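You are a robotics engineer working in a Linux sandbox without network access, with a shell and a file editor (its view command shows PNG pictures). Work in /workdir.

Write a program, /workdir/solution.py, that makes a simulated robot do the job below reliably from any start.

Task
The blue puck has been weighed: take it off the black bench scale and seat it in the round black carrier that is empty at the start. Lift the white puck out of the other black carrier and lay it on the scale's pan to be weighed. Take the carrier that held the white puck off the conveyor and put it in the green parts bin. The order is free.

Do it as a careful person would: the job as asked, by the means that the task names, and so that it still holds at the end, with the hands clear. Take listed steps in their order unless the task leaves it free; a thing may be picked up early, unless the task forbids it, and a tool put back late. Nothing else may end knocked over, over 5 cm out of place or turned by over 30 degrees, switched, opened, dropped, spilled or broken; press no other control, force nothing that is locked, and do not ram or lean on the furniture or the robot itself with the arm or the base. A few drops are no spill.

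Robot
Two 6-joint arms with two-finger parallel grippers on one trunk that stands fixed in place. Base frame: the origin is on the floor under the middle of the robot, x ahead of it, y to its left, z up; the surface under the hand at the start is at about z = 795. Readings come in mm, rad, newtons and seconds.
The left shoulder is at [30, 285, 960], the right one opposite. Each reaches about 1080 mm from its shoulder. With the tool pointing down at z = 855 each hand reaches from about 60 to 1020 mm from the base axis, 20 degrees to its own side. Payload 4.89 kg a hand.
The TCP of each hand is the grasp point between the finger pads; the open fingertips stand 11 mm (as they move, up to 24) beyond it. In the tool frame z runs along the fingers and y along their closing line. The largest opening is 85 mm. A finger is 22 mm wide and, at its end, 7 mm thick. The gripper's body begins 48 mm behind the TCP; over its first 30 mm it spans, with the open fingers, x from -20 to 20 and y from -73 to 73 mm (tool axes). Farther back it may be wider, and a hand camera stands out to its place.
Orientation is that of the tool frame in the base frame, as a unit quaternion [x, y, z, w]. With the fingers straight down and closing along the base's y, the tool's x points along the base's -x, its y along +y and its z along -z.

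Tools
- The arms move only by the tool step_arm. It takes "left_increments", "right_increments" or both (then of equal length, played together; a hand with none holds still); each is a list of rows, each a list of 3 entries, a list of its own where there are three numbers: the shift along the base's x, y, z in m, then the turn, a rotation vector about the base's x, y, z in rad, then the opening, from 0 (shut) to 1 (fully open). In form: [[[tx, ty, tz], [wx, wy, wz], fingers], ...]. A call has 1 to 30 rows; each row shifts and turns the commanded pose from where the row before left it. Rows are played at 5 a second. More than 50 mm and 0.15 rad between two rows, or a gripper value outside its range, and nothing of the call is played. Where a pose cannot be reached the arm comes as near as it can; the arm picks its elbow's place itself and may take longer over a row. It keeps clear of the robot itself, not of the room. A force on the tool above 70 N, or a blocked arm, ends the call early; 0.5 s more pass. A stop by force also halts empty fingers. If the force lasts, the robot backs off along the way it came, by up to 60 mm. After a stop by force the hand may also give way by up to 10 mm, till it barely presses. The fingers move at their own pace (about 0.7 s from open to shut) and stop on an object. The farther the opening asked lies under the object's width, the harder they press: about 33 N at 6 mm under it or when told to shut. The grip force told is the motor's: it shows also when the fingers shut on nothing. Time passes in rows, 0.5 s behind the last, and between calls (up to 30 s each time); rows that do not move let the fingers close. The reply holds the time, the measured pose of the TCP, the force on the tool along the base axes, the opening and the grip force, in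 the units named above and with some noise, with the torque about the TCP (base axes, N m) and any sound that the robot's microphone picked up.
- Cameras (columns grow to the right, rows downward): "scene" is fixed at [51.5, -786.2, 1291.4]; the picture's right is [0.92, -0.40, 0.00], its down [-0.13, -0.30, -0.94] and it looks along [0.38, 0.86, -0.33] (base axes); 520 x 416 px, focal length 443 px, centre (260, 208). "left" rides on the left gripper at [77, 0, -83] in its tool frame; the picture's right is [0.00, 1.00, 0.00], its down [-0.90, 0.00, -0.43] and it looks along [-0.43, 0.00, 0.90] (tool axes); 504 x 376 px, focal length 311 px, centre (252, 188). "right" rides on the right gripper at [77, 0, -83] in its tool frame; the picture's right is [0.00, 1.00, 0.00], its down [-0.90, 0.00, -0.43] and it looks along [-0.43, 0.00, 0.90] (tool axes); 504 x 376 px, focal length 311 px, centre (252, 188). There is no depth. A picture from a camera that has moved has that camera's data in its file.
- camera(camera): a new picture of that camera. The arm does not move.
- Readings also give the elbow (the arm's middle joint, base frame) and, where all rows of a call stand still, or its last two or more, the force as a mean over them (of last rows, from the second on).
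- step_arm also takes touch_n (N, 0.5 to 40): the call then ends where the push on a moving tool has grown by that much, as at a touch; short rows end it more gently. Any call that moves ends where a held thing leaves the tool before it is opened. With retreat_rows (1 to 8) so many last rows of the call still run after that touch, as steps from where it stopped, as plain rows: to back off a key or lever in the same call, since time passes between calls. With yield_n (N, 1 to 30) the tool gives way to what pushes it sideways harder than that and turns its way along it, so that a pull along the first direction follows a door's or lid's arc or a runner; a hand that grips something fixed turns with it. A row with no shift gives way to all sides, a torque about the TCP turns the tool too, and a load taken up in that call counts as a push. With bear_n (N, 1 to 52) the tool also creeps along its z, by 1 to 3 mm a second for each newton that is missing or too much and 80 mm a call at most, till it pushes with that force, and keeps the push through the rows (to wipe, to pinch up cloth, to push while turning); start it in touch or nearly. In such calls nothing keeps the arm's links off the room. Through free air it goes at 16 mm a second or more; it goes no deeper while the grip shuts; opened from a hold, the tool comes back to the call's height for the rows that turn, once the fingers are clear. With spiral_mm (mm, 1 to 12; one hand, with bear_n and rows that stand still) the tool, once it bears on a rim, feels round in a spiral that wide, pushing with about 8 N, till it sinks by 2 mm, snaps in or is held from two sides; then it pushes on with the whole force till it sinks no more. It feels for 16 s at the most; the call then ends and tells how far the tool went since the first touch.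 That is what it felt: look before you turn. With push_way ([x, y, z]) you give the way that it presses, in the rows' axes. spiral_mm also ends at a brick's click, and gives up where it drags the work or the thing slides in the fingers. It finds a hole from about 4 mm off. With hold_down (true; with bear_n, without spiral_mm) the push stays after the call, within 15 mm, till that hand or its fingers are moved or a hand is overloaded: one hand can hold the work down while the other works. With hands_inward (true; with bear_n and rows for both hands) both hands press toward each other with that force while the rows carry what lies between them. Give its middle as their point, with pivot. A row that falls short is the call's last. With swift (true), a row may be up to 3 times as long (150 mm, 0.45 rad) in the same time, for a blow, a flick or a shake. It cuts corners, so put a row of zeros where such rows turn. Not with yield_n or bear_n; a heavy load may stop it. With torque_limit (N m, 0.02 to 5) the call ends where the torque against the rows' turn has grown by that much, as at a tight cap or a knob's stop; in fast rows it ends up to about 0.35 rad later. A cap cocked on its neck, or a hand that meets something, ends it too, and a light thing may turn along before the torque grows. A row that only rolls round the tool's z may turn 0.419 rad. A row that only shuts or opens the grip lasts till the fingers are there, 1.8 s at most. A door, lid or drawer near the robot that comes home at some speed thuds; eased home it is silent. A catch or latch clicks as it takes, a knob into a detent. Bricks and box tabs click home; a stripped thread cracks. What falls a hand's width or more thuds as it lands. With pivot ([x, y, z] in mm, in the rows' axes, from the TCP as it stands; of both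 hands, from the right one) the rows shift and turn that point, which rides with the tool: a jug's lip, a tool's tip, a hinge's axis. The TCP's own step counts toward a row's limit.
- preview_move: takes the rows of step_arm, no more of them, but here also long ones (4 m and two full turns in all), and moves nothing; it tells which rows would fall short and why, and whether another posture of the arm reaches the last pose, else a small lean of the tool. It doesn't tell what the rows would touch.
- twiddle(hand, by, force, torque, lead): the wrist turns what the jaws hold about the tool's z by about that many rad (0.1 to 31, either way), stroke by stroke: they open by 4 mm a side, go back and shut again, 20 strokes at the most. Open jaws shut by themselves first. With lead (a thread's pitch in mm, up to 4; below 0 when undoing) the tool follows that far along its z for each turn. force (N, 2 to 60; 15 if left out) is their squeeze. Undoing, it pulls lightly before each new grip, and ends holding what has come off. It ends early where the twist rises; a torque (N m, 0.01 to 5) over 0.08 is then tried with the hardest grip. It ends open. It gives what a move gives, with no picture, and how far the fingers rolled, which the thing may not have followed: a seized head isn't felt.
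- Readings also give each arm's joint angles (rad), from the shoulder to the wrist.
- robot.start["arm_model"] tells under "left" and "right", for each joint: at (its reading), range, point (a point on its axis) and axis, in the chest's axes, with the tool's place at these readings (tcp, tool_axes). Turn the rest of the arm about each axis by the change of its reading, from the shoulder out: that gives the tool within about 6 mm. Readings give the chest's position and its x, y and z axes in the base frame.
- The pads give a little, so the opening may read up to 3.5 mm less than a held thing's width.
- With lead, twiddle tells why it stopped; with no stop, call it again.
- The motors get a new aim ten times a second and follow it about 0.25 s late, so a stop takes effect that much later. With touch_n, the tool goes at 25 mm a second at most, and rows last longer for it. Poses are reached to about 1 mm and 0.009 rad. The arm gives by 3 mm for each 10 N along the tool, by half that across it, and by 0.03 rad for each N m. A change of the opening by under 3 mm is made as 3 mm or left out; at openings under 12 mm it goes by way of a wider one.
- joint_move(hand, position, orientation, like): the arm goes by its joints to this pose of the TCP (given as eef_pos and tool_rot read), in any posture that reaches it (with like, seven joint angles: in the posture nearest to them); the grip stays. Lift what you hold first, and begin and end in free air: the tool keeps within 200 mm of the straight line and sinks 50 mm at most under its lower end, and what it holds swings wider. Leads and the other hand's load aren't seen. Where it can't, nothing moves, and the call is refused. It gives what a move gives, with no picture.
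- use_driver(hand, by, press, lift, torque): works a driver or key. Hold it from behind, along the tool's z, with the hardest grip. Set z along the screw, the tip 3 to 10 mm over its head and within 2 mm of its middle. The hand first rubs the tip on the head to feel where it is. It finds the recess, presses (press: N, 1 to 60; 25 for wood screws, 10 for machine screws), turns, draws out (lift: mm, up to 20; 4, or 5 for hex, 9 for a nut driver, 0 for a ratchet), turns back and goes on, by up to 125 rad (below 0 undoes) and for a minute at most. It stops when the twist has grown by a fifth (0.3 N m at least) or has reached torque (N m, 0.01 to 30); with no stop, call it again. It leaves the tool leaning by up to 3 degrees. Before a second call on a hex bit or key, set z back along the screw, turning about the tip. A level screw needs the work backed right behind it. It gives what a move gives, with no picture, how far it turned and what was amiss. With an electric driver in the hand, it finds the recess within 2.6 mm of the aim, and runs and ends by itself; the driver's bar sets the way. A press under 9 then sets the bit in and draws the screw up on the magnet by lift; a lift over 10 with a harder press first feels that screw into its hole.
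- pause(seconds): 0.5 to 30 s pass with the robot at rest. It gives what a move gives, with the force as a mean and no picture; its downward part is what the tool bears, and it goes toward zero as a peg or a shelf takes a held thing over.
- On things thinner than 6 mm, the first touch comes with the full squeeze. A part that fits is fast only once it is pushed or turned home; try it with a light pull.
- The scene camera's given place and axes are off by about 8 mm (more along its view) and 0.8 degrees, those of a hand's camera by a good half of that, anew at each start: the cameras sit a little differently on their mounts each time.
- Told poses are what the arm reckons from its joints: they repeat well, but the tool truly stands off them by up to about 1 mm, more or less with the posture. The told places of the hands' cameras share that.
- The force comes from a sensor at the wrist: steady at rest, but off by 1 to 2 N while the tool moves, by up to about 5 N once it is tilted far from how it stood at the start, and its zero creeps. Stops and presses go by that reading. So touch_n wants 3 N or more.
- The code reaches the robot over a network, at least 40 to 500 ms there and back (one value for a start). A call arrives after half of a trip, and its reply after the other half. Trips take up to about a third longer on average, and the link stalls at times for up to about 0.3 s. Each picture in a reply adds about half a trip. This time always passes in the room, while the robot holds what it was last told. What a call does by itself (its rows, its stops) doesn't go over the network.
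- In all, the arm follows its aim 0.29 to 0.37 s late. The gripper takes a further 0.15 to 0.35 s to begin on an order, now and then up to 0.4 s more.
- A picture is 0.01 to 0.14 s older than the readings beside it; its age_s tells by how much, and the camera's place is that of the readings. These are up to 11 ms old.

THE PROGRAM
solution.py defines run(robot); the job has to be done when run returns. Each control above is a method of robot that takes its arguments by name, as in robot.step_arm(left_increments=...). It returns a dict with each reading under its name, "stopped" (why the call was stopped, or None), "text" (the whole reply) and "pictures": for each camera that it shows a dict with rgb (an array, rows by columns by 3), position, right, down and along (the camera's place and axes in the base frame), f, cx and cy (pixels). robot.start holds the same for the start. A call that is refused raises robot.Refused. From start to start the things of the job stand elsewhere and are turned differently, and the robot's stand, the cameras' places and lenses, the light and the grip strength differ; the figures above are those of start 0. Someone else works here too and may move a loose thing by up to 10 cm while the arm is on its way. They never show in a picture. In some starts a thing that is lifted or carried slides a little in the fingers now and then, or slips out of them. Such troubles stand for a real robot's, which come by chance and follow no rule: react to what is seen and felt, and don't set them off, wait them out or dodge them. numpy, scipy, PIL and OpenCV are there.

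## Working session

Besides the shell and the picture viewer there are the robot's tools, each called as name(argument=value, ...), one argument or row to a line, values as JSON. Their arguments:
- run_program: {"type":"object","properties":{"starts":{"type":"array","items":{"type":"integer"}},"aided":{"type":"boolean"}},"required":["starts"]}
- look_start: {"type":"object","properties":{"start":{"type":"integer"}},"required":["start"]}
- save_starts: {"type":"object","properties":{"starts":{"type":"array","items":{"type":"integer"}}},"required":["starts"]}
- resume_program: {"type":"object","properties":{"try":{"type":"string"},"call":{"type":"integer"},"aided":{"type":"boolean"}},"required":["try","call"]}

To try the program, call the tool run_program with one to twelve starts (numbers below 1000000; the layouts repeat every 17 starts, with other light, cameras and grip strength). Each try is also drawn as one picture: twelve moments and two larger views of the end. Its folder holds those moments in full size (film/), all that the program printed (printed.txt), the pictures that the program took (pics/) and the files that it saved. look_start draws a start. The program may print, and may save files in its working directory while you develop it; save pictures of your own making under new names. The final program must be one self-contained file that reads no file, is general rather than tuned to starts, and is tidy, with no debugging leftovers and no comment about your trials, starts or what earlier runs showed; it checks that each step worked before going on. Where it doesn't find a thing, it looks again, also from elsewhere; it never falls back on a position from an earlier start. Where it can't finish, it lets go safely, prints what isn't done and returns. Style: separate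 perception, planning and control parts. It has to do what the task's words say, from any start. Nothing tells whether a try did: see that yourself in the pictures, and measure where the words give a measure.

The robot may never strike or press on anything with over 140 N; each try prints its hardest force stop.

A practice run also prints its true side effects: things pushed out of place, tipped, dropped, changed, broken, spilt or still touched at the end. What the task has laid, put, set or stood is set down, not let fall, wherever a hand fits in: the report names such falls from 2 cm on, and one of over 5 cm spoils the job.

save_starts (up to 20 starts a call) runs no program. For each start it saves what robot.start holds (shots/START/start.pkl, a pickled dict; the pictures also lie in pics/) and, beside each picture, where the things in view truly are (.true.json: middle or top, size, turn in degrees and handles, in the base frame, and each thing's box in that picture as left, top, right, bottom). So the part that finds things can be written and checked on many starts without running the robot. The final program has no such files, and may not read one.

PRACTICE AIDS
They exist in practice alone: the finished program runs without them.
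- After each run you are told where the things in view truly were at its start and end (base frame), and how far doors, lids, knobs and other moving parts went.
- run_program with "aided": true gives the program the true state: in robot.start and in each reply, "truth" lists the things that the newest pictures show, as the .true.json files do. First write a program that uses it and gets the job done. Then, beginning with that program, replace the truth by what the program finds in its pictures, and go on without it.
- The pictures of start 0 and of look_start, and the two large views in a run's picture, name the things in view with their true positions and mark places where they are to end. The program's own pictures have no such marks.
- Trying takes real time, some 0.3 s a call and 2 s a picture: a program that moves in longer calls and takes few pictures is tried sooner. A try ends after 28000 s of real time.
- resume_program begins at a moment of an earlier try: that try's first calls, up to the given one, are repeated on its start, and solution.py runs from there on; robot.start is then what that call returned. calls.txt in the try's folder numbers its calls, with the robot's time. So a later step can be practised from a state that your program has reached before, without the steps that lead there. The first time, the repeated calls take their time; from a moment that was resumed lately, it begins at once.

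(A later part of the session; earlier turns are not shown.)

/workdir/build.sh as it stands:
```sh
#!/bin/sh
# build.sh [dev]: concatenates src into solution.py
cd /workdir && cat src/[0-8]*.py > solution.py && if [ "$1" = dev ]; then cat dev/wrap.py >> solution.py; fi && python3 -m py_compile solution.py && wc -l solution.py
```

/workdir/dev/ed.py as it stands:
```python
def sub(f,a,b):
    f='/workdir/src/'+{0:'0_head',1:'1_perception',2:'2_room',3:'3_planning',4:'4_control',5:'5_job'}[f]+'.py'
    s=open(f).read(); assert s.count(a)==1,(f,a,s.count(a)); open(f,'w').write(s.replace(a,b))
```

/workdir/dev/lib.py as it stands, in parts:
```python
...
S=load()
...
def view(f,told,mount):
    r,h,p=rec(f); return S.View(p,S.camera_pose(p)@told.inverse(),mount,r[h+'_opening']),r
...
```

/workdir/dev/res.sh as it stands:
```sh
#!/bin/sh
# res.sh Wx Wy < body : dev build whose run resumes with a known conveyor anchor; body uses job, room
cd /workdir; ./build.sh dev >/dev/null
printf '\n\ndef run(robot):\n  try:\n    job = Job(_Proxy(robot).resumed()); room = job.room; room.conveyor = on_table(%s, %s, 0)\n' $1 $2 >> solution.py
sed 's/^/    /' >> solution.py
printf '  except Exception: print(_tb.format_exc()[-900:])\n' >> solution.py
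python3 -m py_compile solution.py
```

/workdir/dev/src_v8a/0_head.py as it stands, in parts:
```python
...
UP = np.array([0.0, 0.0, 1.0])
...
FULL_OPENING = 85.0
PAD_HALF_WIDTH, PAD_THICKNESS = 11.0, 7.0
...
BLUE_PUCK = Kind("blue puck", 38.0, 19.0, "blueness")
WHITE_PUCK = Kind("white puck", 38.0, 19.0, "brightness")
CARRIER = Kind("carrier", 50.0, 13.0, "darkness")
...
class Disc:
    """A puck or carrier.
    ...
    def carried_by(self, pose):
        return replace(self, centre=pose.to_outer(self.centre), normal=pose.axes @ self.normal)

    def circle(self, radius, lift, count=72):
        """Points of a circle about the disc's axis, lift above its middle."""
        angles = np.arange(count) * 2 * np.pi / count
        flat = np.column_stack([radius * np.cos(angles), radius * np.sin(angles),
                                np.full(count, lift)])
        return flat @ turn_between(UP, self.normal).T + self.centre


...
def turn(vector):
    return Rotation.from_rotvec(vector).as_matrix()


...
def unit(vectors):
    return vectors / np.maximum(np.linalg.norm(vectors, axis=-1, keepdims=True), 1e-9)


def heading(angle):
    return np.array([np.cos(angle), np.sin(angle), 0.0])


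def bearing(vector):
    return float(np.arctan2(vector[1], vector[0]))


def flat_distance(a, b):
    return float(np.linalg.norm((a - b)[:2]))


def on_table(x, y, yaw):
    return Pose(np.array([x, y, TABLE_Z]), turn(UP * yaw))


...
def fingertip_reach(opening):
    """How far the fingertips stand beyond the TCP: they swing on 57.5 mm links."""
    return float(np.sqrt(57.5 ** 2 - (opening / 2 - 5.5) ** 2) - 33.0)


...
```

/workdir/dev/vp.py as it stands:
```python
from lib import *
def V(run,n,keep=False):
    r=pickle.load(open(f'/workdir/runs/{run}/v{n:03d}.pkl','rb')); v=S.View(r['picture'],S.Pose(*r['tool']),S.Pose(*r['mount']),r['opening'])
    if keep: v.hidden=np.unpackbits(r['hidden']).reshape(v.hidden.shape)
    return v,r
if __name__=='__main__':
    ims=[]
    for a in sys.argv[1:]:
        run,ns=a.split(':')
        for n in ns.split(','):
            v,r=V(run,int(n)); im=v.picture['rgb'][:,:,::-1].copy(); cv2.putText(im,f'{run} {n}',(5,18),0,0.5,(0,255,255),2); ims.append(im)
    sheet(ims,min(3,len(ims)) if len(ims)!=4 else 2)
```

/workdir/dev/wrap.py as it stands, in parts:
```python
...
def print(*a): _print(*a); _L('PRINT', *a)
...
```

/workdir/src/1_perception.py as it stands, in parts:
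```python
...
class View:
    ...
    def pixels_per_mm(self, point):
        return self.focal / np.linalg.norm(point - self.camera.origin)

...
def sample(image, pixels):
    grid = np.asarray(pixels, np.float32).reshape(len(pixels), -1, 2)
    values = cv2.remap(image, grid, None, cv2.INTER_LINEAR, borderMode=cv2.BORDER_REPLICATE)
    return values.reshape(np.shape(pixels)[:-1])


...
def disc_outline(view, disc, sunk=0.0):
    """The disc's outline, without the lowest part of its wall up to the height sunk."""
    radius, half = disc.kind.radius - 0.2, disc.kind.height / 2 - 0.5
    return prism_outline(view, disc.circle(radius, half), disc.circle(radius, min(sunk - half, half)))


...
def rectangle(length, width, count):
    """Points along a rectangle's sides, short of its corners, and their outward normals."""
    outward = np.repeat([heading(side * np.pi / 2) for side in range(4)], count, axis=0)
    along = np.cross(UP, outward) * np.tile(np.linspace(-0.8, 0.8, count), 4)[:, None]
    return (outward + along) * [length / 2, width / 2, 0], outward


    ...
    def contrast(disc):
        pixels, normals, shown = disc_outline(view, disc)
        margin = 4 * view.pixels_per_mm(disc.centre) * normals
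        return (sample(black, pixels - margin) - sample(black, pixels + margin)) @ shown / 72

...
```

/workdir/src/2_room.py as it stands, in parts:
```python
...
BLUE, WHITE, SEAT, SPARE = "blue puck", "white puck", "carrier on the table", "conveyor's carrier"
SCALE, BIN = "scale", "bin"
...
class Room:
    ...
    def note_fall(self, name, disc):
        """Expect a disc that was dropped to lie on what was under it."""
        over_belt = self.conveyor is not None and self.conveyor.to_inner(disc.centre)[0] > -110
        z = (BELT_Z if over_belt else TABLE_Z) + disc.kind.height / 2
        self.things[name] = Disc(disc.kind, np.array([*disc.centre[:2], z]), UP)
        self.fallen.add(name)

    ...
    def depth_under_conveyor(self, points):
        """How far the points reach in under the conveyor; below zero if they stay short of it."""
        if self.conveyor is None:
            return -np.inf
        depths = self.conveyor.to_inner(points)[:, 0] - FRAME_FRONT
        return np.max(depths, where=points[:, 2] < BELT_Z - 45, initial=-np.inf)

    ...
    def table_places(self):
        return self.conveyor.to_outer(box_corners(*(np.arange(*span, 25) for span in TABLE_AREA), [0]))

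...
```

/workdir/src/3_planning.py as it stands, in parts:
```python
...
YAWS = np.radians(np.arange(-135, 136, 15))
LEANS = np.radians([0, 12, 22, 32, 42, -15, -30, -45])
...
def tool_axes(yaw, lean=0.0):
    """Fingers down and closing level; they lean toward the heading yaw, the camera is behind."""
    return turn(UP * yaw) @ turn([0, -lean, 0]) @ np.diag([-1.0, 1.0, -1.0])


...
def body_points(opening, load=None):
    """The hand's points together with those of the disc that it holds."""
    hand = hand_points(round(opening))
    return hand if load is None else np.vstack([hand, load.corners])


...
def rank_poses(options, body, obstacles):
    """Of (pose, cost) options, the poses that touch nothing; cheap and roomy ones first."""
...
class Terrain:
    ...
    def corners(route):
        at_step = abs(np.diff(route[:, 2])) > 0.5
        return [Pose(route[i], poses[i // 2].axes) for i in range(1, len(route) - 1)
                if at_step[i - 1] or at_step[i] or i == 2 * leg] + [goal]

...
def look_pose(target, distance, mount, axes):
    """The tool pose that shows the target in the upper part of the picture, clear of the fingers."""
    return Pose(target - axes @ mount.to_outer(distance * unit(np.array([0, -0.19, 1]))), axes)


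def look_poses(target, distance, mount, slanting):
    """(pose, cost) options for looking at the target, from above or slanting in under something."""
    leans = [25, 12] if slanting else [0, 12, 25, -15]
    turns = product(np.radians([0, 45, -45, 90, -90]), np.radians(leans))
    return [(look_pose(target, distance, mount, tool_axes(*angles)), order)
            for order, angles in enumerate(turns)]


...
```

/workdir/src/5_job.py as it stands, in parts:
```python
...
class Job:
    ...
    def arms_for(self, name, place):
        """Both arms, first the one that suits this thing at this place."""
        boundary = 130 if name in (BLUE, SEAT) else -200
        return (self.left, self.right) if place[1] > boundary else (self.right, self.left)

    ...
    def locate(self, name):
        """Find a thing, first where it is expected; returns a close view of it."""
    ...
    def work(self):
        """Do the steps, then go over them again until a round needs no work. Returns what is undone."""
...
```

View /workdir/dev/z.png

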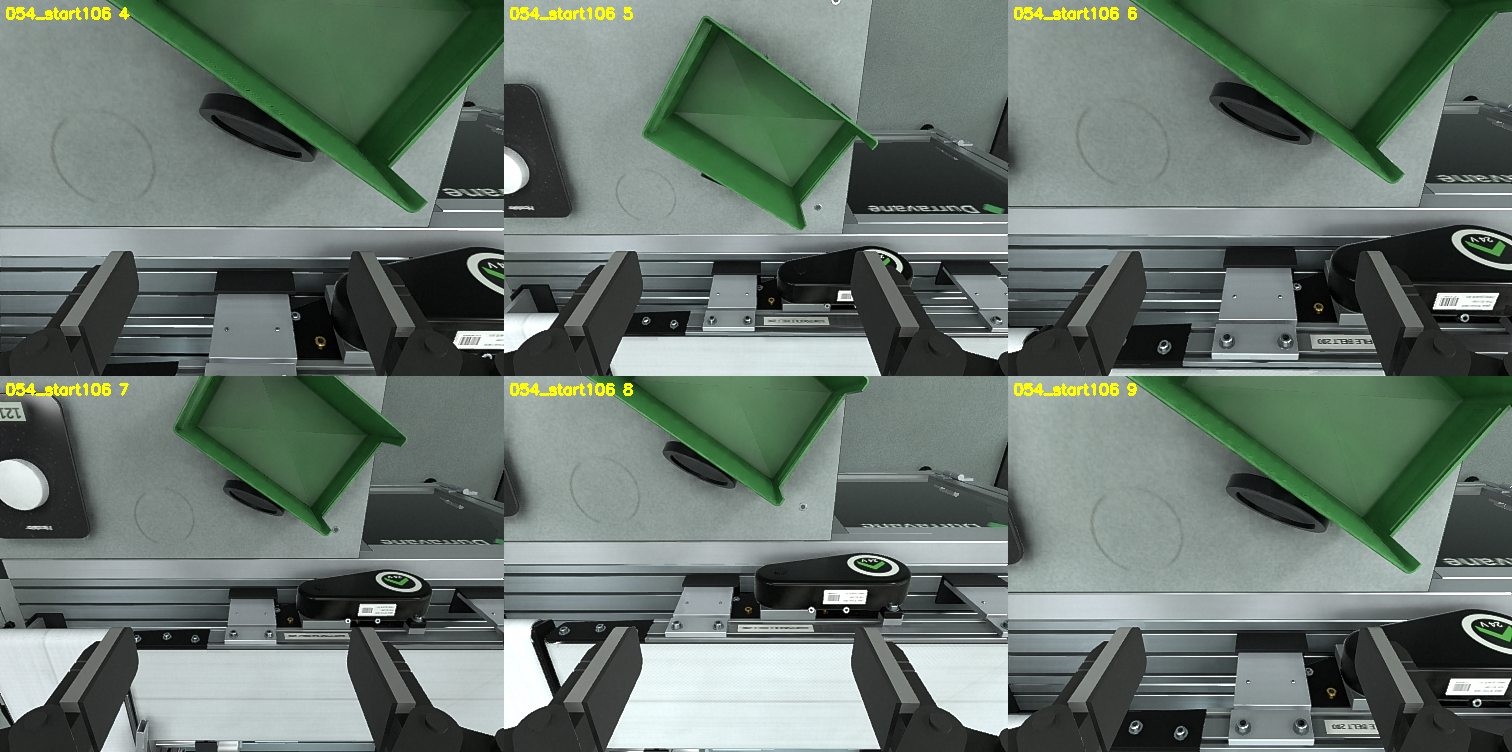

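```bash
cd /workdir && cat > dev/t14.py <<'EOF'
from lib import *
from vp import V
from itertools import product
import time,re,random
from multiprocessing import Pool
def leaning(view, frame, thr, mg, gaps, tilts):
    black = ((view.greenness < 0.07) & (view.brightness < thr * np.median(view.brightness))).astype(np.float32)
    def fit(disc):
        pixels, normals, shown = S.disc_outline(view, disc)
        margin = mg * view.pixels_per_mm(disc.centre) * normals
        return (S.sample(black, pixels - margin) - S.sample(black, pixels + margin)) @ shown / 72
    discs=[]
    for tilt,e in product(np.radians(tilts),gaps):
        d=S.Disc(S.CARRIER,np.zeros(3),S.turn([0,tilt,0])@S.UP)
        gap,_,z=d.corners.max(axis=0); gap+=e
        for place,out in zip(*S.rectangle(S.BIN_LENGTH+2*gap,S.BIN_WIDTH+2*gap,40)):
            discs.append(S.Disc(S.CARRIER,place+z*S.UP,out*np.sin(tilt)+S.UP*np.cos(tilt)).carried_by(frame))
    best=max(discs,key=fit)
    return best,fit(best)
OPTS=[(0.55,4,[0],[56,64,72,80]),(0.65,4,[0],[56,64,72,80]),(0.65,5,[-4,0,4],[58,68,78]),(0.65,6,[-3,3],[58,68,78]),(0.72,6,[-3,3],[58,68,78])]
def job(a):
    run,n,B=a; v,r=V(run,n,True); return [round(float(leaning(v,S.on_table(*B),*o)[1]),2) for o in OPTS],run,n
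if __name__=='__main__':
    cv2.setNumThreads(1)
    B=[463.1,371.0,np.radians(56)]
    pos=[('054_start106',n,B) for n in (4,6,7,8,9,11,12)]+[('042_start106',n,B) for n in (30,31,32,34)]
    jobs=[]
    for d in sorted(glob.glob('/workdir/runs/0[234][1268]_*')):
        if '042_start106' in d: continue
        try: L=open(d+'/log.txt').read()
        except: continue
        m=re.findall(r'spot bin \[([\d.]+), ([\d.]+), 795.0\] yaw ([-\d.]+)',L)
        if not m: continue
        B=[float(x) for x in m[-1]]; B[2]=np.radians(B[2])
        for m in re.finditer(r'PIC (\d+) left \[[^]]*, ([\d.]+)\]  \|',L):
            if float(m.group(2))>960: jobs.append((d.split('/')[-1],int(m.group(1)),B))
    random.seed(1); random.shuffle(jobs); jobs=jobs[:300]
    with Pool(4) as p:
        for o in p.map(job,pos): print(o)
        out=p.map(job,jobs)
    print(len(jobs)); 
    for o in sorted(out,key=lambda o:-max(o[0]))[:12]: print(o)
EOF
cd dev; nproc; time python3 t14.py
```

```text
2
([0.39, 0.46, 0.67, 0.73, 0.82], '054_start106', 4)
([0.43, 0.5, 0.76, 0.83, 0.8], '054_start106', 6)
([0.42, 0.46, 0.75, 0.85, 0.84], '054_start106', 7)
([0.45, 0.47, 0.77, 0.83, 0.84], '054_start106', 8)
([0.39, 0.52, 0.67, 0.75, 0.8], '054_start106', 9)
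([0.35, 0.42, 0.56, 0.56, 0.5], '054_start106', 11)
([0.42, 0.48, 0.74, 0.86, 0.86], '054_start106', 12)
([0.4, 0.41, 0.62, 0.72, 0.73], '042_start106', 30)
([0.37, 0.4, 0.72, 0.8, 0.81], '042_start106', 31)
([0.47, 0.47, 0.8, 0.86, 0.85], '042_start106', 32)
([0.38, 0.46, 0.58, 0.58, 0.51], '042_start106', 34)
300
([0.18, 0.31, 0.41, 0.49, 0.74], '032_start1', 24)
([0.37, 0.42, 0.44, 0.57, 0.51], '032_start4', 22)
([0.29, 0.26, 0.48, 0.51, 0.51], '031_start64', 30)
([0.12, 0.29, 0.28, 0.29, 0.46], '032_start1', 8)
([0.28, 0.28, 0.42, 0.45, 0.43], '032_start4', 29)
([0.29, 0.29, 0.42, 0.44, 0.44], '032_start4', 24)
([0.04, 0.26, 0.3, 0.31, 0.44], '032_start6', 23)
([0.15, 0.16, 0.29, 0.31, 0.37], '036_start1', 16)
([0.11, 0.19, 0.26, 0.28, 0.34], '032_start5', 13)
([0.06, 0.14, 0.21, 0.24, 0.34], '031_start63', 29)
([0.11, 0.16, 0.18, 0.21, 0.34], '032_start1', 26)
([0.16, 0.21, 0.25, 0.23, 0.33], '031_start67', 27)
real	5m15.926s
user	10m18.458s
sys	0m0.327s
```

```bash
cd /workdir/dev && python3 - <<'EOF'
from ed import sub
sub(1, '''view.brightness < 0.55 * np.median(view.brightness)))

    def leaning_at(tilt):
        gap, _, z = Disc(CARRIER, np.zeros(3), turn([0, tilt, 0]) @ UP).corners.max(axis=0)
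''', '''view.brightness < 0.65 * np.median(view.brightness)))

    def leaning(tilt, wall_error):
        gap, _, z = Disc(CARRIER, wall_error * heading(0), turn([0, tilt, 0]) @ UP).corners.max(axis=0)
''')
sub(1, 'BIN_WIDTH + 2 * gap, 50))]', 'BIN_WIDTH + 2 * gap, 40))]')
sub(1, 'margin = 4 * view.pixels_per_mm(disc.centre) * normals', 'margin = 5 * view.pixels_per_mm(disc.centre) * normals')
sub(1, '''    best = max((disc for tilt in np.radians([56, 64, 72, 80]) for disc in leaning_at(tilt)), key=contrast)
    return best if contrast(best) > 0.45 else None''', '''    ways = product(np.radians([58, 68, 78]), (-4, 0, 4))
    best = max((disc for way in ways for disc in leaning(*way)), key=contrast)
    return best if contrast(best) > 0.55 else None''')
sub(1, '"""A carrier where black shows in its shape against the outside of the bin\'s walls, or None."""', '"""Roughly, a carrier whose black shape leans on the outside of the bin\'s walls; or None."""')
sub(2, '''    def overhang(self, place):''', '''    def open_side(self, name, place):
        """The level direction from which a thing at this place shows best; zero if it does from above."""
        if self.depth_under_conveyor(place[None]) > -20:
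            return -heading(0)
        disc = self.things.get(name)
        leans_there = name == SPARE and disc and disc.stands and flat_distance(disc.centre, place) < 20
        return heading(bearing(disc.normal)) if leans_there else np.zeros(3)

    def overhang(self, place):''')
sub(3, '''def look_poses(target, distance, mount, slanting):
    """(pose, cost) options for looking at the target, from above or slanting in under something."""
    leans = [25, 12] if slanting else [0, 12, 25, -15]
    turns = product(np.radians([0, 45, -45, 90, -90]), np.radians(leans))
    return [(look_pose(target, distance, mount, tool_axes(*angles)), order)
            for order, angles in enumerate(turns)]
''', '''def look_poses(target, distance, mount, open_side):
    """(pose, cost) options for looking at the target from above, slanting from its open side if any."""
    turns = product(np.radians([0, 45, -45, 90, -90]), np.radians([0, 12, 25, -15]))
    poses = [look_pose(target, distance, mount, tool_axes(*angles)) for angles in turns]
    return [(pose, order - 100 * unit((pose @ mount).origin - target) @ open_side)
            for order, pose in enumerate(poses)]
''')
sub(3, '''    top, span = disc.top, disc.kind.radius
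    if disc.stands:
        top, span = max(disc.corners, key=lambda point: point[2]), PAD_THICKNESS
    options = []
    for yaw, lean, share in product(YAWS, LEANS, (0.3, 0.5, 0.7)):
        axes = tool_axes(yaw, lean)
        lowest_corner = axes @ [PAD_HALF_WIDTH * np.sign(lean), 0, fingertip_reach(0)]
        tcp = top + share * span * unit(shift) - lowest_corner
''', '''    top, span, to_corner = disc.top, disc.kind.radius, PAD_HALF_WIDTH
    if disc.stands:
        top, span, to_corner = max(disc.circle(span, 0), key=lambda point: point[2]), 18.0, 0.0
    options = []
    for yaw, lean, share in product(YAWS, LEANS, (0.3, 0.5, 0.7)):
        axes = tool_axes(yaw, lean)
        tcp = top + share * span * unit(shift) - axes @ [to_corner * np.sign(lean), 0, fingertip_reach(0)]
''')
sub(5, '''        slanting = self.room.depth_under_conveyor(target[None]) > -20
        for arm in self.arms_for(name, target):
            poses = rank_poses(look_poses(target, distance, arm.mount, slanting), body_points(FULL_OPENING),
''', '''        open_side = self.room.open_side(name, target)
        for arm in self.arms_for(name, target):
            poses = rank_poses(look_poses(target, distance, arm.mount, open_side), body_points(FULL_OPENING),
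''')
sub(5, '''        disc, obstacles = self.room.things[name], self.room.obstacles(without=[name])
        places = self.room.table_places()
''', '''        if self.room.things[name].stands:
            self.locate(name)
        disc, obstacles = self.room.things[name], self.room.obstacles(without=[name])
        places = self.room.table_places()
''')
EOF
cd ..; dev/res.sh 846 214 < dev/b_106.txt
```

```text
(no output)
```

resume_program(
  try="042_start106",
  call=175,
  aided=true,
)

```text
start 106: the program ran to its end; ended at 445 s after 104 calls; force stops 0; side effects: none; picture: runs/055_start106/film.png
truly, at the start (base frame, mm): puck middle [538.0, -35.0, 822.0], turned -90.0 degrees; carrier top [428.0, -229.0, 803.0], turned 11.0 degrees; puck middle [846.0, 214.0, 963.0], turned -90.0 degrees; bench scale pan top [538.0, -35.0, 813.0], turned -90.0 degrees; puck carrier middle [846.0, 214.0, 952.0], turned -90.0 degrees; good bin top [465.0, 367.0, 799.0], turned 145.0 degrees; parts bin middle [465.0, 367.0, 857.0], turned 145.0 degrees; bench scale tare button middle [434.0, -90.0, 814.0], slid to -0.0 (shut 0.0, open 2.0); bench scale middle [520.0, -35.0, 804.0], turned -90.0 degrees; puck carrier middle [428.0, -229.0, 801.0], turned 11.0 degrees
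truly, at the end (base frame, mm): puck middle [428.0, -229.0, 812.0], turned -90.0 degrees; carrier top [428.0, -229.0, 803.0], turned 11.0 degrees; puck middle [537.0, -36.0, 822.0], turned -90.0 degrees; bench scale pan top [538.0, -35.0, 813.0], turned -90.0 degrees; puck carrier middle [474.0, 367.0, 805.0], turned -167.0 degrees; good bin top [461.0, 370.0, 799.0], turned 146.0 degrees; parts bin middle [461.0, 370.0, 857.0], turned 146.0 degrees; stop button middle [739.0, -317.0, 874.0], slid to -0.0 (shut 0.0, open 4.0); reset button middle [739.0, -379.0, 874.0], slid to -0.0 (shut 0.0, open 4.0); start button middle [739.0, -255.0, 874.0], slid to -0.0 (shut 0.0, open 4.0); puck carrier middle [428.0, -229.0, 801.0], turned 11.0 degrees
truly, parts that move: bench scale tare button slides from 0 (shut) to 2 (open) mm: -0 at the start, -0 to -0 on the way, -0 at the end; stop button slides from 0 (shut) to 4 (open) mm: -0 at the start, -0 to -0 on the way, -0 at the end; reset button slides from 0 (shut) to 4 (open) mm: -0 at the start, -0 to -0 on the way, -0 at the end; start button slides from 0 (shut) to 4 (open) mm: -0 at the start, -0 to -0 on the way, -0 at the end; direction switch turns from -30 (shut) to 30 (open) degrees: -30 at the start, -30 to -30 on the way, -30 at the end
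Setback: the fingertips found nothing to rest on.
Setback: the conveyor's carrier slipped out of the fingers.
[]
```

```bash
cd /workdir && cut -c1-190 runs/055_start106/log.txt | sed 's/puck\[[^]]*\]//g; s/carrier\[[^]]*\]//g' | sed -n 15,75p; cd dev; python3 vp.py 055_start106:6,7,9,10
```

```text
22 t309.6 left 9  [572.3, 319.5, 1000.6] yaw 0 tip 0 F [-0.2, 0.3, -0.5] o 85.2 
24 PIC 4 left [572.3, 319.3, 1000.6]  |    K[555, 328, 842]66 bin[461, 370, 857] S[520, -35, 804] K[428, -229, 801]
   spot conveyor's carrier [558.1, 329.9, 843.8] tilt 68 sup 0.00 1.1s
26 t315.3 left 6  [441.2, 364.3, 1182.7] yaw 0 tip 0 F [-0.1, 0.1, -0.8] o 85.2 
28 PIC 5 left [441.5, 364.4, 1182.7]  |    K[555, 328, 842]66 bin[461, 370, 857] K[428, -229, 801]
   spot bin [463.1, 371.2, 795.0] yaw 55.9 0.1s
30 t322.3 left 14  [565.8, 254.5, 1024.4] yaw 90 tip 25 F [0.6, 1.2, -0.7] o 85.2 
32 PIC 6 left [565.7, 254.8, 1024.4]  |    K[555, 328, 842]66 bin[461, 370, 857] S[520, -35, 804] K[428, -229, 801]
   spot conveyor's carrier [554.1, 330.0, 842.0] tilt 66 sup 0.93 0.0s
33 t329.0 left 1  [565.7, 254.8, 1024.4] yaw 90 tip 25 F [0.3, 1.1, -0.6] o 0.0 
35 t334.8 left 22  [582.8, 313.6, 928.7] yaw -30 tip 45 F [0.2, -0.3, -0.9] o 0.0 
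36 t336.1 left 1  [583.2, 312.6, 928.5] yaw -30 tip 45 F [0.0, 0.0, -0.9] o 0.0 
37 t340.1 left 15 {'touch_n': 4.0} [556.1, 327.7, 899.0] yaw -30 tip 45 F [-0.1, 0.0, -0.8] o 0.0 
PRINT Setback: the fingertips found nothing to rest on.
38 t341.9 left 1  [556.2, 327.6, 899.0] yaw -30 tip 45 F [0.2, 0.0, -0.5] o 14.0 
39 t343.1 left 1  [556.3, 327.5, 918.4] yaw -30 tip 45 F [-0.2, 0.1, -1.4] o 14.0 
41 t348.9 left 22  [562.4, 253.6, 1023.6] yaw 90 tip 25 F [0.5, 1.1, -0.9] o 14.0 
42 t350.9 left 1  [562.4, 253.7, 1023.6] yaw 90 tip 25 F [0.6, 1.1, -0.5] o 84.8 
44 PIC 7 left [562.4, 253.7, 1023.6]  |    K[585, 308, 801] bin[461, 370, 857] S[520, -35, 804] K[428, -229, 801]
   spot conveyor's carrier [584.5, 308.8, 801.8] tilt 0 sup 0.99 1.5s
46 t358.5 left 14  [436.3, 367.9, 1182.8] yaw 0 tip 0 F [0.0, 0.3, -0.4] o 84.8 
48 PIC 8 left [436.4, 367.7, 1182.9]  |    K[585, 308, 801] bin[461, 370, 857] K[428, -229, 801]
   spot bin [463.1, 371.2, 795.0] yaw 55.9 0.0s
49 t363.3 left 1  [436.4, 367.7, 1182.9] yaw 0 tip 0 F [-0.1, 0.3, -0.4] o 25.6 
51 t366.6 left 10  [595.8, 266.0, 861.4] yaw 15 tip 0 F [0.0, 0.5, -0.7] o 25.6 
53 PIC 9 left [595.8, 266.0, 861.6]  |    K[585, 308, 801] bin[461, 370, 857] S[520, -35, 804] K[428, -229, 801]
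   spot conveyor's carrier [584.8, 308.1, 802.5] tilt 0 sup 1.00 0.0s
54 t369.7 left 1  [596.2, 265.9, 861.8] yaw 15 tip 0 F [0.0, 0.3, -0.2] o 25.6 
55 t373.5 left 13 {'touch_n': 4.0} [596.2, 265.7, 826.6] yaw 15 tip 0 F [0.2, 0.3, 0.7] o 25.6 stopped in row 13 (left hand): the force on the tool changed by as much as was a
56 t374.7 left 1  [596.1, 265.7, 826.6] yaw 15 tip 0 F [-0.1, 0.4, 0.1] o 25.6 
57 t376.3 left 1  [596.2, 265.6, 827.2] yaw 15 tip 0 F [-0.5, 0.9, -0.2] o 11.6 
58 t377.7 left 2  [596.2, 265.5, 847.1] yaw 15 tip 0 F [-0.1, 0.8, -1.6] o 11.6 
60 t386.4 left 23  [455.7, 352.4, 1001.4] yaw -34 tip 17 F [0.0, -0.4, -0.8] o 0.0 stopped in row 23 (left hand): the held thing left the tool; the commanded pose 
PRINT Setback: the conveyor's carrier slipped out of the fingers.
61 t388.0 left 1  [455.7, 352.4, 1001.4] yaw -34 tip 17 F [0.0, -0.4, -0.8] o 20.8 
62 pause {'seconds': 1.0} 
64 t392.4 left 6  [484.1, 377.7, 1000.6] yaw 0 tip 0 F [-0.5, 0.3, -0.4] o 20.8 
65 t394.5 left 1  [484.0, 377.6, 1000.7] yaw 0 tip 0 F [-0.5, 0.3, -0.3] o 85.2 
67 PIC 10 left [484.0, 377.6, 1000.7]  |    K[474, 367, 805] bin[461, 370, 857] K[428, -229, 801]
   spot conveyor's carrier [475.1, 368.2, 806.8] tilt 0 sup 1.00 1.3s
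69 t400.2 left 5  [436.5, 367.1, 1181.8] yaw 0 tip 0 F [0.0, 0.4, -0.8] o 85.2 
71 PIC 11 left [436.7, 367.2, 1181.9]  |    K[474, 367, 805] bin[461, 370, 857] K[428, -229, 801]
   spot bin [463.3, 371.3, 795.0] yaw 55.7 0.2s
73 t406.4 left 14  [516.9, 263.5, 1211.5] yaw -90 tip 29 F [-0.8, -0.4, 0.1] o 85.2 
75 t410.6 right 14  [439.0, -229.8, 960.4] yaw 0 tip 0 F [-0.1, 0.8, -0.5] o 85.2 
77 PIC 12 right [439.1, -229.7, 960.4]  |    K[474, 367, 805] K[428, -229, 801] S[520, -35, 804] bin[461, 370, 857]
   spot carrier on the table [428.2, -230.2, 801.5] tilt 0 sup 1.00 0.0s
79 t414.2 right 2  [459.4, -229.4, 896.6] yaw 0 tip 0 F [-0.5, 0.9, 0.1] o 85.2 
81 PIC 13 right [459.4, -229.5, 896.5]  |    K[474, 367, 805] K[428, -229, 801] S[520, -35, 804] bin[461, 370, 857]
   spot blue puck [427.6, -230.5, 811.7] tilt 0 sup 1.00 0.0s
83 t420.4 right 14  [520.5, -336.9, 1205.7] yaw 90 tip 29 F [0.1, 0.7, 1.6] o 85.2 
85 t424.6 left 14  [546.8, -38.8, 1024.2] yaw 0 tip 0 F [-0.3, 0.3, 0.0] o 85.2 
87 PIC 14 left [546.8, -38.7, 1024.1]  |    K[474, 367, 805] S[520, -35, 804] K[428, -229, 801]
   spot white puck [537.6, -35.4, 822.4] tilt 0 sup 1.00 0.0s
89 t428.3 left 2  [507.7, -37.0, 1092.2] yaw 0 tip 0 F [0.1, 0.7, -0.4] o 85.2 
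91 PIC 15 left [507.7, -37.3, 1092.5]  |    K[474, 367, 805] S[520, -35, 804] K[428, -229, 801]
   spot scale [521.2, -33.6, 795.0] yaw 0.2 0.3s
93 t434.8 left 10  [483.6, 364.7, 1005.4] yaw 0 tip 0 F [-0.2, 0.1, -0.4] o 85.2 
95 PIC 16 left [483.6, 364.7, 1005.4]  |    K[474, 367, 805] bin[461, 370, 857] K[428, -229, 801] S[520, -35, 804]
   spot conveyor's carrier [475.1, 368.2, 806.8] tilt 0 sup 1.00 0.0s
97 t439.0 left 5  [436.6, 367.2, 1182.6] yaw 0 tip 0 F [-0.4, 0.3, -0.8] o 85.2 
```

View /workdir/dev/z.png

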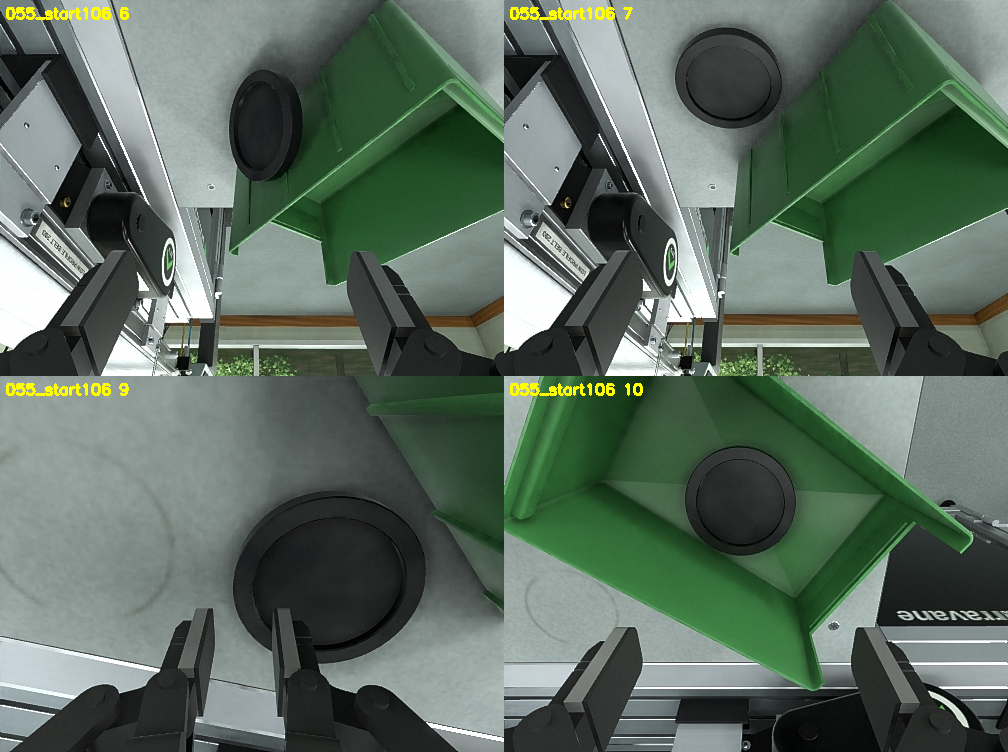

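```bash
cd /workdir; cp src/* dev/src_v8a/; grep -n "spot" runs/028_start49/log.txt | sed -n 1,30p | cut -c1-120; sed -n 100,106p runs/028_start49/calls.txt; ls dev/b_*
```

```text
3:   spot blue puck [588.0, -136.0, 822.1] tilt 0 sup 1.00 0.2s
4:   spot carrier on the table [369.4, -190.6, 801.5] tilt 0 sup 1.00 0.5s
5:   spot scale [570.2, -136.4, 795.0] yaw -0.3 0.5s
9:   spot bin [416.9, 152.2, 795.0] yaw 16.7 0.2s
12:   spot bin [416.9, 152.2, 795.0] yaw 16.7 0.0s
16:   spot white puck [898.8, 114.8, 962.4] tilt 0 sup 1.00 2.0s
21:   spot white puck [898.2, 114.3, 962.0] tilt 0 sup 1.00 0.0s
25:   spot carrier on the table [370.0, -190.2, 801.5] tilt 0 sup 1.00 0.0s
28:   spot blue puck [588.0, -135.4, 823.3] tilt 0 sup 1.00 0.0s
31:   spot blue puck [588.3, -135.4, 822.6] tilt 0 sup 1.00 0.0s
38:   spot carrier on the table [369.9, -189.9, 801.5] tilt 0 sup 1.00 0.0s
46:   spot carrier on the table [369.9, -190.2, 801.5] tilt 0 sup 1.00 0.0s
49:   spot blue puck [368.8, -189.1, 812.9] tilt 0 sup 1.00 0.0s
55:   spot white puck [897.9, 114.2, 961.5] tilt 0 sup 1.00 0.0s
61:   spot white puck [896.5, 113.3, 961.5] tilt 0 sup 0.92 0.1s
68:   spot scale [573.2, -134.4, 795.0] yaw -0.3 1.0s
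75:   spot white puck [589.1, -136.0, 821.9] tilt 0 sup 1.00 0.0s
78:   spot scale [571.5, -133.7, 795.0] yaw 0.3 0.5s
83:   spot conveyor's carrier [898.0, 114.1, 951.2] tilt 0 sup 0.97 0.0s
87:   spot conveyor's carrier [895.4, 114.5, 951.0] tilt 0 sup 1.00 0.1s
100:   spot conveyor's carrier [772.4, 91.9, 801.0] tilt 0 sup 0.88 1.5s
103:   spot conveyor's carrier [773.2, 91.7, 800.2] tilt 0 sup 0.83 0.1s
106:   spot bin [416.9, 152.2, 795.0] yaw 16.7 0.0s
110:   spot conveyor's carrier [773.9, 92.4, 799.4] tilt 0 sup 0.85 0.1s
118:   spot conveyor's carrier [773.2, 91.7, 799.8] tilt 0 sup 0.86 0.1s
121:   spot bin [416.9, 152.2, 795.0] yaw 16.7 0.0s
126:   spot conveyor's carrier [774.3, 92.3, 799.3] tilt 0 sup 0.89 0.1s
134:   spot conveyor's carrier [773.0, 91.9, 799.9] tilt 0 sup 0.86 0.1s
137:   spot bin [416.9, 152.2, 795.0] yaw 16.7 0.0s
142:   spot conveyor's carrier [774.2, 92.4, 799.4] tilt 0 sup 0.91 0.0s
100 129.0 s step_arm
101 129.2 s camera
102 131.0 s preview_move
103 132.3 s step_arm
104 132.5 s camera
105 133.0 s preview_move
106 135.9 s step_arm
dev/b_106.txt
dev/b_109.txt
dev/b_flip.txt
```

```bash
cd /workdir && cat > dev/b_49.txt <<'EOF'
room.things[BIN] = on_table(416.9, 152.2, np.radians(16.7)); room.things[SCALE] = on_table(571, -135, 0)
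room.things[SEAT] = Disc(CARRIER, np.array([370, -190, 801.5]), UP)
room.things[BLUE] = Disc(BLUE_PUCK, np.array([370, -190, 812.5]), UP)
room.things[WHITE] = Disc(WHITE_PUCK, np.array([589, -136, 822.5]), UP)
room.note_fall(SPARE, Disc(CARRIER, np.array([772, 92, 900.]), UP))
job.parked.add(job.right)
job.survey = lambda: None
print(job.work())
EOF
dev/res.sh 897 114 < dev/b_49.txt
cat > dev/lg.sh <<'EOF'
#!/bin/sh
# lg.sh RUN from to: compact log
cut -c1-260 /workdir/runs/$1/log.txt | sed 's/ puck\[[^]]*\]//g; s/ carrier\[[^]]*\]//g; s/ S\[[^]]*\]//; s/, .push_way.: \[[^]]*\]//; s/stopped in row/row/; s/(left hand): //; s/(right hand): //' | cut -c1-150 | sed -n "${2:-1},${3:-999}p"
EOF
chmod +x dev/lg.sh
```

```text
(no output)
```

resume_program(
  try="028_start49",
  call=104,
  aided=true,
)

```text
start 49: the program ran to its end; ended at 615 s after 303 calls; force stops 0; side effects: none; picture: runs/056_start49/film.png
truly, at the start (base frame, mm): puck middle [588.0, -135.0, 822.0], turned -90.0 degrees; carrier top [370.0, -190.0, 803.0], turned -78.0 degrees; puck middle [896.0, 114.0, 963.0], turned -90.0 degrees; bench scale pan top [588.0, -135.0, 813.0], turned -90.0 degrees; puck carrier middle [896.0, 114.0, 952.0], turned -90.0 degrees; good bin top [414.0, 150.0, 799.0], turned 106.0 degrees; bench scale tare button middle [484.0, -190.0, 814.0], slid to -0.0 (shut 0.0, open 2.0); parts bin middle [414.0, 150.0, 857.0], turned 106.0 degrees; bench scale middle [570.0, -135.0, 804.0], turned -90.0 degrees; puck carrier middle [370.0, -190.0, 801.0], turned -78.0 degrees; start button middle [789.0, -355.0, 874.0], slid to -0.0 (shut 0.0, open 4.0); stop button middle [789.0, -417.0, 874.0], slid to -0.0 (shut 0.0, open 4.0)
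truly, at the end (base frame, mm): puck middle [369.0, -189.0, 812.0], turned -94.0 degrees; carrier top [370.0, -190.0, 803.0], turned -78.0 degrees; puck middle [588.0, -137.0, 822.0], turned -86.0 degrees; bench scale pan top [588.0, -135.0, 813.0], turned -90.0 degrees; puck carrier middle [740.0, 86.0, 801.0], turned -99.0 degrees; stop button middle [789.0, -417.0, 874.0], slid to -0.0 (shut 0.0, open 4.0); reset button middle [789.0, -479.0, 874.0], slid to -0.0 (shut 0.0, open 4.0); start button middle [789.0, -355.0, 874.0], slid to -0.0 (shut 0.0, open 4.0); jog button middle [789.0, -541.0, 874.0], slid to -0.0 (shut 0.0, open 4.0); parts bin middle [414.0, 150.0, 857.0], turned 106.0 degrees; read button middle [789.0, -603.0, 874.0], slid to -0.0 (shut 0.0, open 4.0)
truly, parts that move: bench scale tare button slides from 0 (shut) to 2 (open) mm: -0 at the start, -0 to -0 on the way, -0 at the end; start button slides from 0 (shut) to 4 (open) mm: -0 at the start, -0 to -0 on the way, -0 at the end; stop button slides from 0 (shut) to 4 (open) mm: -0 at the start, -0 to -0 on the way, -0 at the end; reset button slides from 0 (shut) to 4 (open) mm: -0 at the start, -0 to -0 on the way, -0 at the end; jog button slides from 0 (shut) to 4 (open) mm: -0 at the start, -0 to -0 on the way, -0 at the end; read button slides from 0 (shut) to 4 (open) mm: -0 at the start, -0 to -0 on the way, -0 at the end; direction switch turns from -30 (shut) to 30 (open) degrees: -30 at the start, -30 to -30 on the way, -30 at the end; camera hold switch turns from -30 (shut) to 30 (open) degrees: -30 at the start, -30 to -30 on the way, -30 at the end
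Setback: the fingers met something on their way down to the conveyor's carrier.
Setback: no hand can get at the conveyor's carrier.
Setback: the fingers met something on their way down to the conveyor's carrier.
Setback: no hand can get at the conveyor's carrier.
Setback: the fingers met something on their way down to the conveyor's carrier.
Setback: no hand can get at the conveyor's carrier.
["putting the conveyor's carrier in the bin"]
```

```bash
cd /workdir && dev/lg.sh 056_start49 18 100; cd dev; python3 vp.py 056_start49:6,9,10,11
```

```text
26 t168.6 left 9  [387.0, 153.0, 1184.9] yaw 0 tip 0 F [-0.5, 0.4, 0.1] o 84.8 
28 PIC 5 left [387.2, 153.0, 1185.0]  | K[772, 91, 801]180 bin[414, 150, 857]
   spot bin [416.0, 150.6, 795.0] yaw 16.9 0.1s
29 t172.9 left 1  [387.2, 153.0, 1185.0] yaw 0 tip 0 F [-0.2, 0.3, 0.3] o 24.7 
31 t176.6 left 13  [729.3, 116.8, 860.3] yaw 30 tip 22 F [2.4, 2.4, 1.5] o 24.7 
33 PIC 6 left [729.1, 116.9, 860.1]  | K[772, 91, 801]180 bin[414, 150, 857]
   spot conveyor's carrier [771.8, 91.5, 800.9] tilt 0 sup 0.78 0.1s
34 t179.2 left 1  [727.9, 117.8, 858.9] yaw 30 tip 22 F [2.1, 1.9, 1.8] o 24.7 
35 t182.3 left 13 {'touch_n': 4.0} [738.6, 122.1, 832.9] yaw 30 tip 22 F [2.3, 2.0, 3.1] o 24.7 row 12 the force on the tool changed by as much as was
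PRINT Setback: the fingers met something on their way down to the conveyor's carrier.
36 t183.5 left 1  [737.5, 122.4, 852.7] yaw 30 tip 22 F [2.0, 2.5, 1.2] o 24.7 
38 t185.8 left 6  [693.8, 92.9, 985.6] yaw 0 tip 25 F [2.6, 1.9, 1.5] o 24.7 
39 t187.9 left 1  [694.2, 93.0, 986.1] yaw 0 tip 25 F [2.4, 2.3, 1.7] o 84.8 
41 PIC 7 left [694.2, 92.9, 986.1]  | K[772, 91, 801]180 bin[414, 150, 857]
   spot conveyor's carrier [773.4, 91.5, 800.3] tilt 0 sup 0.79 0.1s
43 t192.4 left 9  [385.2, 152.7, 1184.5] yaw 0 tip 0 F [0.0, 0.2, -0.2] o 84.8 
45 PIC 8 left [385.6, 152.7, 1184.7]  | K[772, 91, 801]180 bin[414, 150, 857]
   spot bin [416.0, 150.6, 795.0] yaw 16.9 0.0s
46 t198.7 left 1  [385.6, 152.7, 1184.7] yaw 0 tip 0 F [0.2, 0.0, -0.2] o 0.0 
48 t202.5 left 13  [736.6, 90.2, 865.3] yaw 0 tip 22 F [2.1, 1.8, 1.8] o 0.0 
49 t203.6 left 1  [737.2, 90.6, 863.8] yaw 0 tip 22 F [2.2, 2.1, 2.1] o 0.0 
50 t207.1 left 14 {'touch_n': 4.0} [750.3, 90.9, 833.0] yaw 0 tip 22 F [2.1, 1.6, 2.9] o 0.0 row 14 the force on the tool changed by as much as was a
51 t210.8 left 14 {'bear_n': 11.0} [678.5, 90.1, 822.9] yaw 0 tip 22 F [2.2, 1.9, 2.0] o 0.0 
52 t212.7 left 5  [665.5, 90.0, 854.7] yaw 0 tip 22 F [1.9, 1.4, 1.6] o 0.0 
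54 t215.0 left 6  [708.3, 91.7, 1001.8] yaw 0 tip 0 F [0.0, 0.5, -0.9] o 0.0 
55 t216.9 left 1  [708.5, 91.7, 1002.1] yaw 0 tip 0 F [0.3, 0.8, -0.8] o 85.3 
57 PIC 9 left [708.5, 91.7, 1002.1]  | K[760, 85, 801]180 bin[414, 150, 857]
   spot conveyor's carrier [761.2, 85.7, 800.0] tilt 0 sup 0.82 1.8s
59 t222.3 left 4  [683.2, 87.4, 986.0] yaw 0 tip 25 F [2.4, 2.4, 1.6] o 85.3 
61 PIC 10 left [683.4, 87.5, 986.0]  | K[760, 85, 801]180 bin[414, 150, 857]
   spot conveyor's carrier [761.0, 85.5, 800.1] tilt 0 sup 0.76 0.1s
62 t229.5 left 1  [683.4, 87.5, 986.0] yaw 0 tip 25 F [2.7, 2.5, 1.8] o 0.0 
64 t231.3 left 3  [733.8, 86.0, 865.0] yaw 0 tip 22 F [1.5, 1.3, 1.8] o 0.0 
65 t232.4 left 1  [735.3, 85.8, 864.4] yaw 0 tip 22 F [1.5, 1.4, 2.0] o 0.0 
66 t236.0 left 15 {'touch_n': 4.0} [747.5, 85.9, 833.0] yaw 0 tip 22 F [2.5, 2.1, 2.5] o 0.0 row 15 the force on the tool changed by as much as was a
67 t239.7 left 14 {'bear_n': 11.0} [676.6, 88.4, 822.5] yaw 0 tip 22 F [2.3, 2.7, 1.0] o 0.0 
68 t241.6 left 5  [664.1, 88.4, 854.4] yaw 0 tip 22 F [2.3, 1.9, 1.0] o 0.0 
70 t244.0 left 6  [695.7, 89.8, 1002.8] yaw 0 tip 0 F [-0.1, 0.4, 0.0] o 0.0 
71 t245.9 left 1  [695.7, 90.1, 1002.9] yaw 0 tip 0 F [0.1, 0.8, 0.1] o 85.3 
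73 PIC 11 left [695.7, 90.1, 1002.9]  | K[758, 86, 801]180 bin[414, 150, 857]
   spot conveyor's carrier [759.5, 86.2, 800.3] tilt 0 sup 0.89 1.0s
75 t250.5 left 4  [682.0, 87.9, 985.6] yaw 0 tip 25 F [2.3, 2.3, 2.4] o 85.3 
77 PIC 12 left [682.0, 88.0, 985.4]  | K[758, 86, 801]180 bin[414, 150, 857]
   spot conveyor's carrier [759.7, 85.7, 800.4] tilt 0 sup 0.79 0.1s
78 t257.2 left 1  [682.0, 88.0, 985.4] yaw 0 tip 25 F [2.5, 2.5, 2.4] o 0.0 
80 t259.1 left 4  [733.2, 85.7, 865.3] yaw 0 tip 22 F [2.2, 2.2, 2.0] o 0.0 
81 t260.2 left 1  [733.0, 85.8, 864.2] yaw 0 tip 22 F [2.1, 1.9, 1.4] o 0.0 
82 t263.8 left 15 {'touch_n': 4.0} [746.5, 86.1, 833.2] yaw 0 tip 22 F [2.8, 1.6, 2.8] o 0.0 row 14 the force on the tool changed by as much as was a
83 t267.3 left 13 {'bear_n': 11.0} [676.0, 88.3, 823.0] yaw 0 tip 22 F [2.6, 3.2, 1.5] o 0.0 
84 t269.2 left 5  [664.2, 88.6, 855.0] yaw 0 tip 22 F [2.2, 1.9, 1.7] o 0.0 
86 t271.5 left 6  [693.6, 89.7, 1002.6] yaw 0 tip 0 F [0.4, 0.7, -0.2] o 0.0 
87 t274.1 left 1  [693.7, 89.8, 1002.6] yaw 0 tip 0 F [0.2, 0.6, -0.3] o 85.3 
89 PIC 13 left [693.6, 89.8, 1002.6]  | K[757, 86, 801]180 bin[414, 150, 857]
   spot conveyor's carrier [758.9, 86.5, 800.3] tilt 0 sup 0.86 1.5s
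91 t279.1 left 4  [682.1, 88.4, 986.0] yaw 0 tip 25 F [2.5, 2.6, 2.0] o 85.3 
93 PIC 14 left [682.1, 88.4, 985.8]  | K[757, 86, 801]180 bin[414, 150, 857]
   spot conveyor's carrier [758.7, 85.9, 800.2] tilt 0 sup 0.85 0.1s
PRINT Setback: no hand can get at the conveyor's carrier.
94 t281.9 left 1  [681.8, 87.5, 1005.5] yaw 0 tip 25 F [2.7, 2.5, 1.7] o 85.3 
96 t285.9 left 14  [572.4, 168.1, 1211.6] yaw -89 tip 29 F [-1.4, -1.4, 0.7] o 85.3 
98 t289.9 right 14  [386.4, -192.6, 958.1] yaw 0 tip 0 F [-0.3, 0.5, -0.4] o 84.8 
100 PIC 15 right [386.5, -192.7, 958.3]  | K[757, 86, 801]180 K[370, -190, 801] bin[414, 150, 857]
   spot carrier on the table [370.4, -190.1, 801.5] tilt 0 sup 1.00 0.0s
102 t293.0 right 2  [407.2, -189.1, 895.2] yaw 0 tip 0 F [-0.2, 0.3, -0.1] o 84.8 
104 PIC 16 right [407.1, -189.1, 895.0]  | K[757, 86, 801]180 K[370, -190, 801] bin[414, 150, 857]
   spot blue puck [369.2, -189.0, 812.7] tilt 0 sup 1.00 0.0s
106 t298.4 right 14  [573.4, -433.0, 1206.8] yaw 90 tip 28 F [-0.4, 1.4, -1.4] o 84.8 
108 t302.4 left 14  [593.1, -134.6, 1026.9] yaw 0 tip 0 F [0.1, 0.6, -0.6] o 85.3 
110 PIC 17 left [593.3, -134.4, 1026.6]  | K[757, 86, 801]180 K[370, -190, 801] bin[414, 150, 857]
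   spot white puck [589.1, -136.6, 822.1] tilt 0 sup 1.00 0.0s
112 t305.5 left 2  [554.5, -132.5, 1094.7] yaw 0 tip 0 F [0.3, 0.3, 0.5] o 85.3 
114 PIC 18 left [554.5, -132.6, 1094.6]  | K[757, 86, 801]180 K[370, -190, 801] bin[414, 150, 857]
   spot scale [571.8, -134.2, 795.0] yaw 0.4 0.4s
116 t309.9 left 7  [680.9, 87.2, 985.6] yaw 0 tip 25 F [2.3, 1.9, 1.6] o 85.3 
118 PIC 19 left [681.0, 87.3, 985.6]  | K[757, 86, 801]180 bin[414, 150, 857]
   spot conveyor's carrier [758.9, 86.1, 800.4] tilt 0 sup 0.92 0.1s
120 t314.6 left 9  [385.9, 152.7, 1185.3] yaw 0 tip 0 F [0.4, 0.4, 0.1] o 85.3 
122 PIC 20 left [386.1, 152.6, 1185.5]  | K[757, 86, 801]180 bin[414, 150, 857]
   spot bin [416.0, 150.6, 795.0] yaw 16.9 0.0s
123 t318.9 left 1  [386.1, 152.6, 1185.5] yaw 0 tip 0 F [0.9, 0.0, -0.2] o 24.7 
125 t323.4 left 17  [715.5, 85.4, 860.0] yaw -90 tip 0 F [1.1, 0.1, 0.5] o 24.7 
127 PIC 21 left [715.5, 85.4, 860.0]  | K[757, 86, 801]180 bin[414, 150, 857] K[370, -190, 801]
   spot conveyor's carrier [756.4, 85.0, 800.7] tilt 0 sup 0.93 0.0s
```

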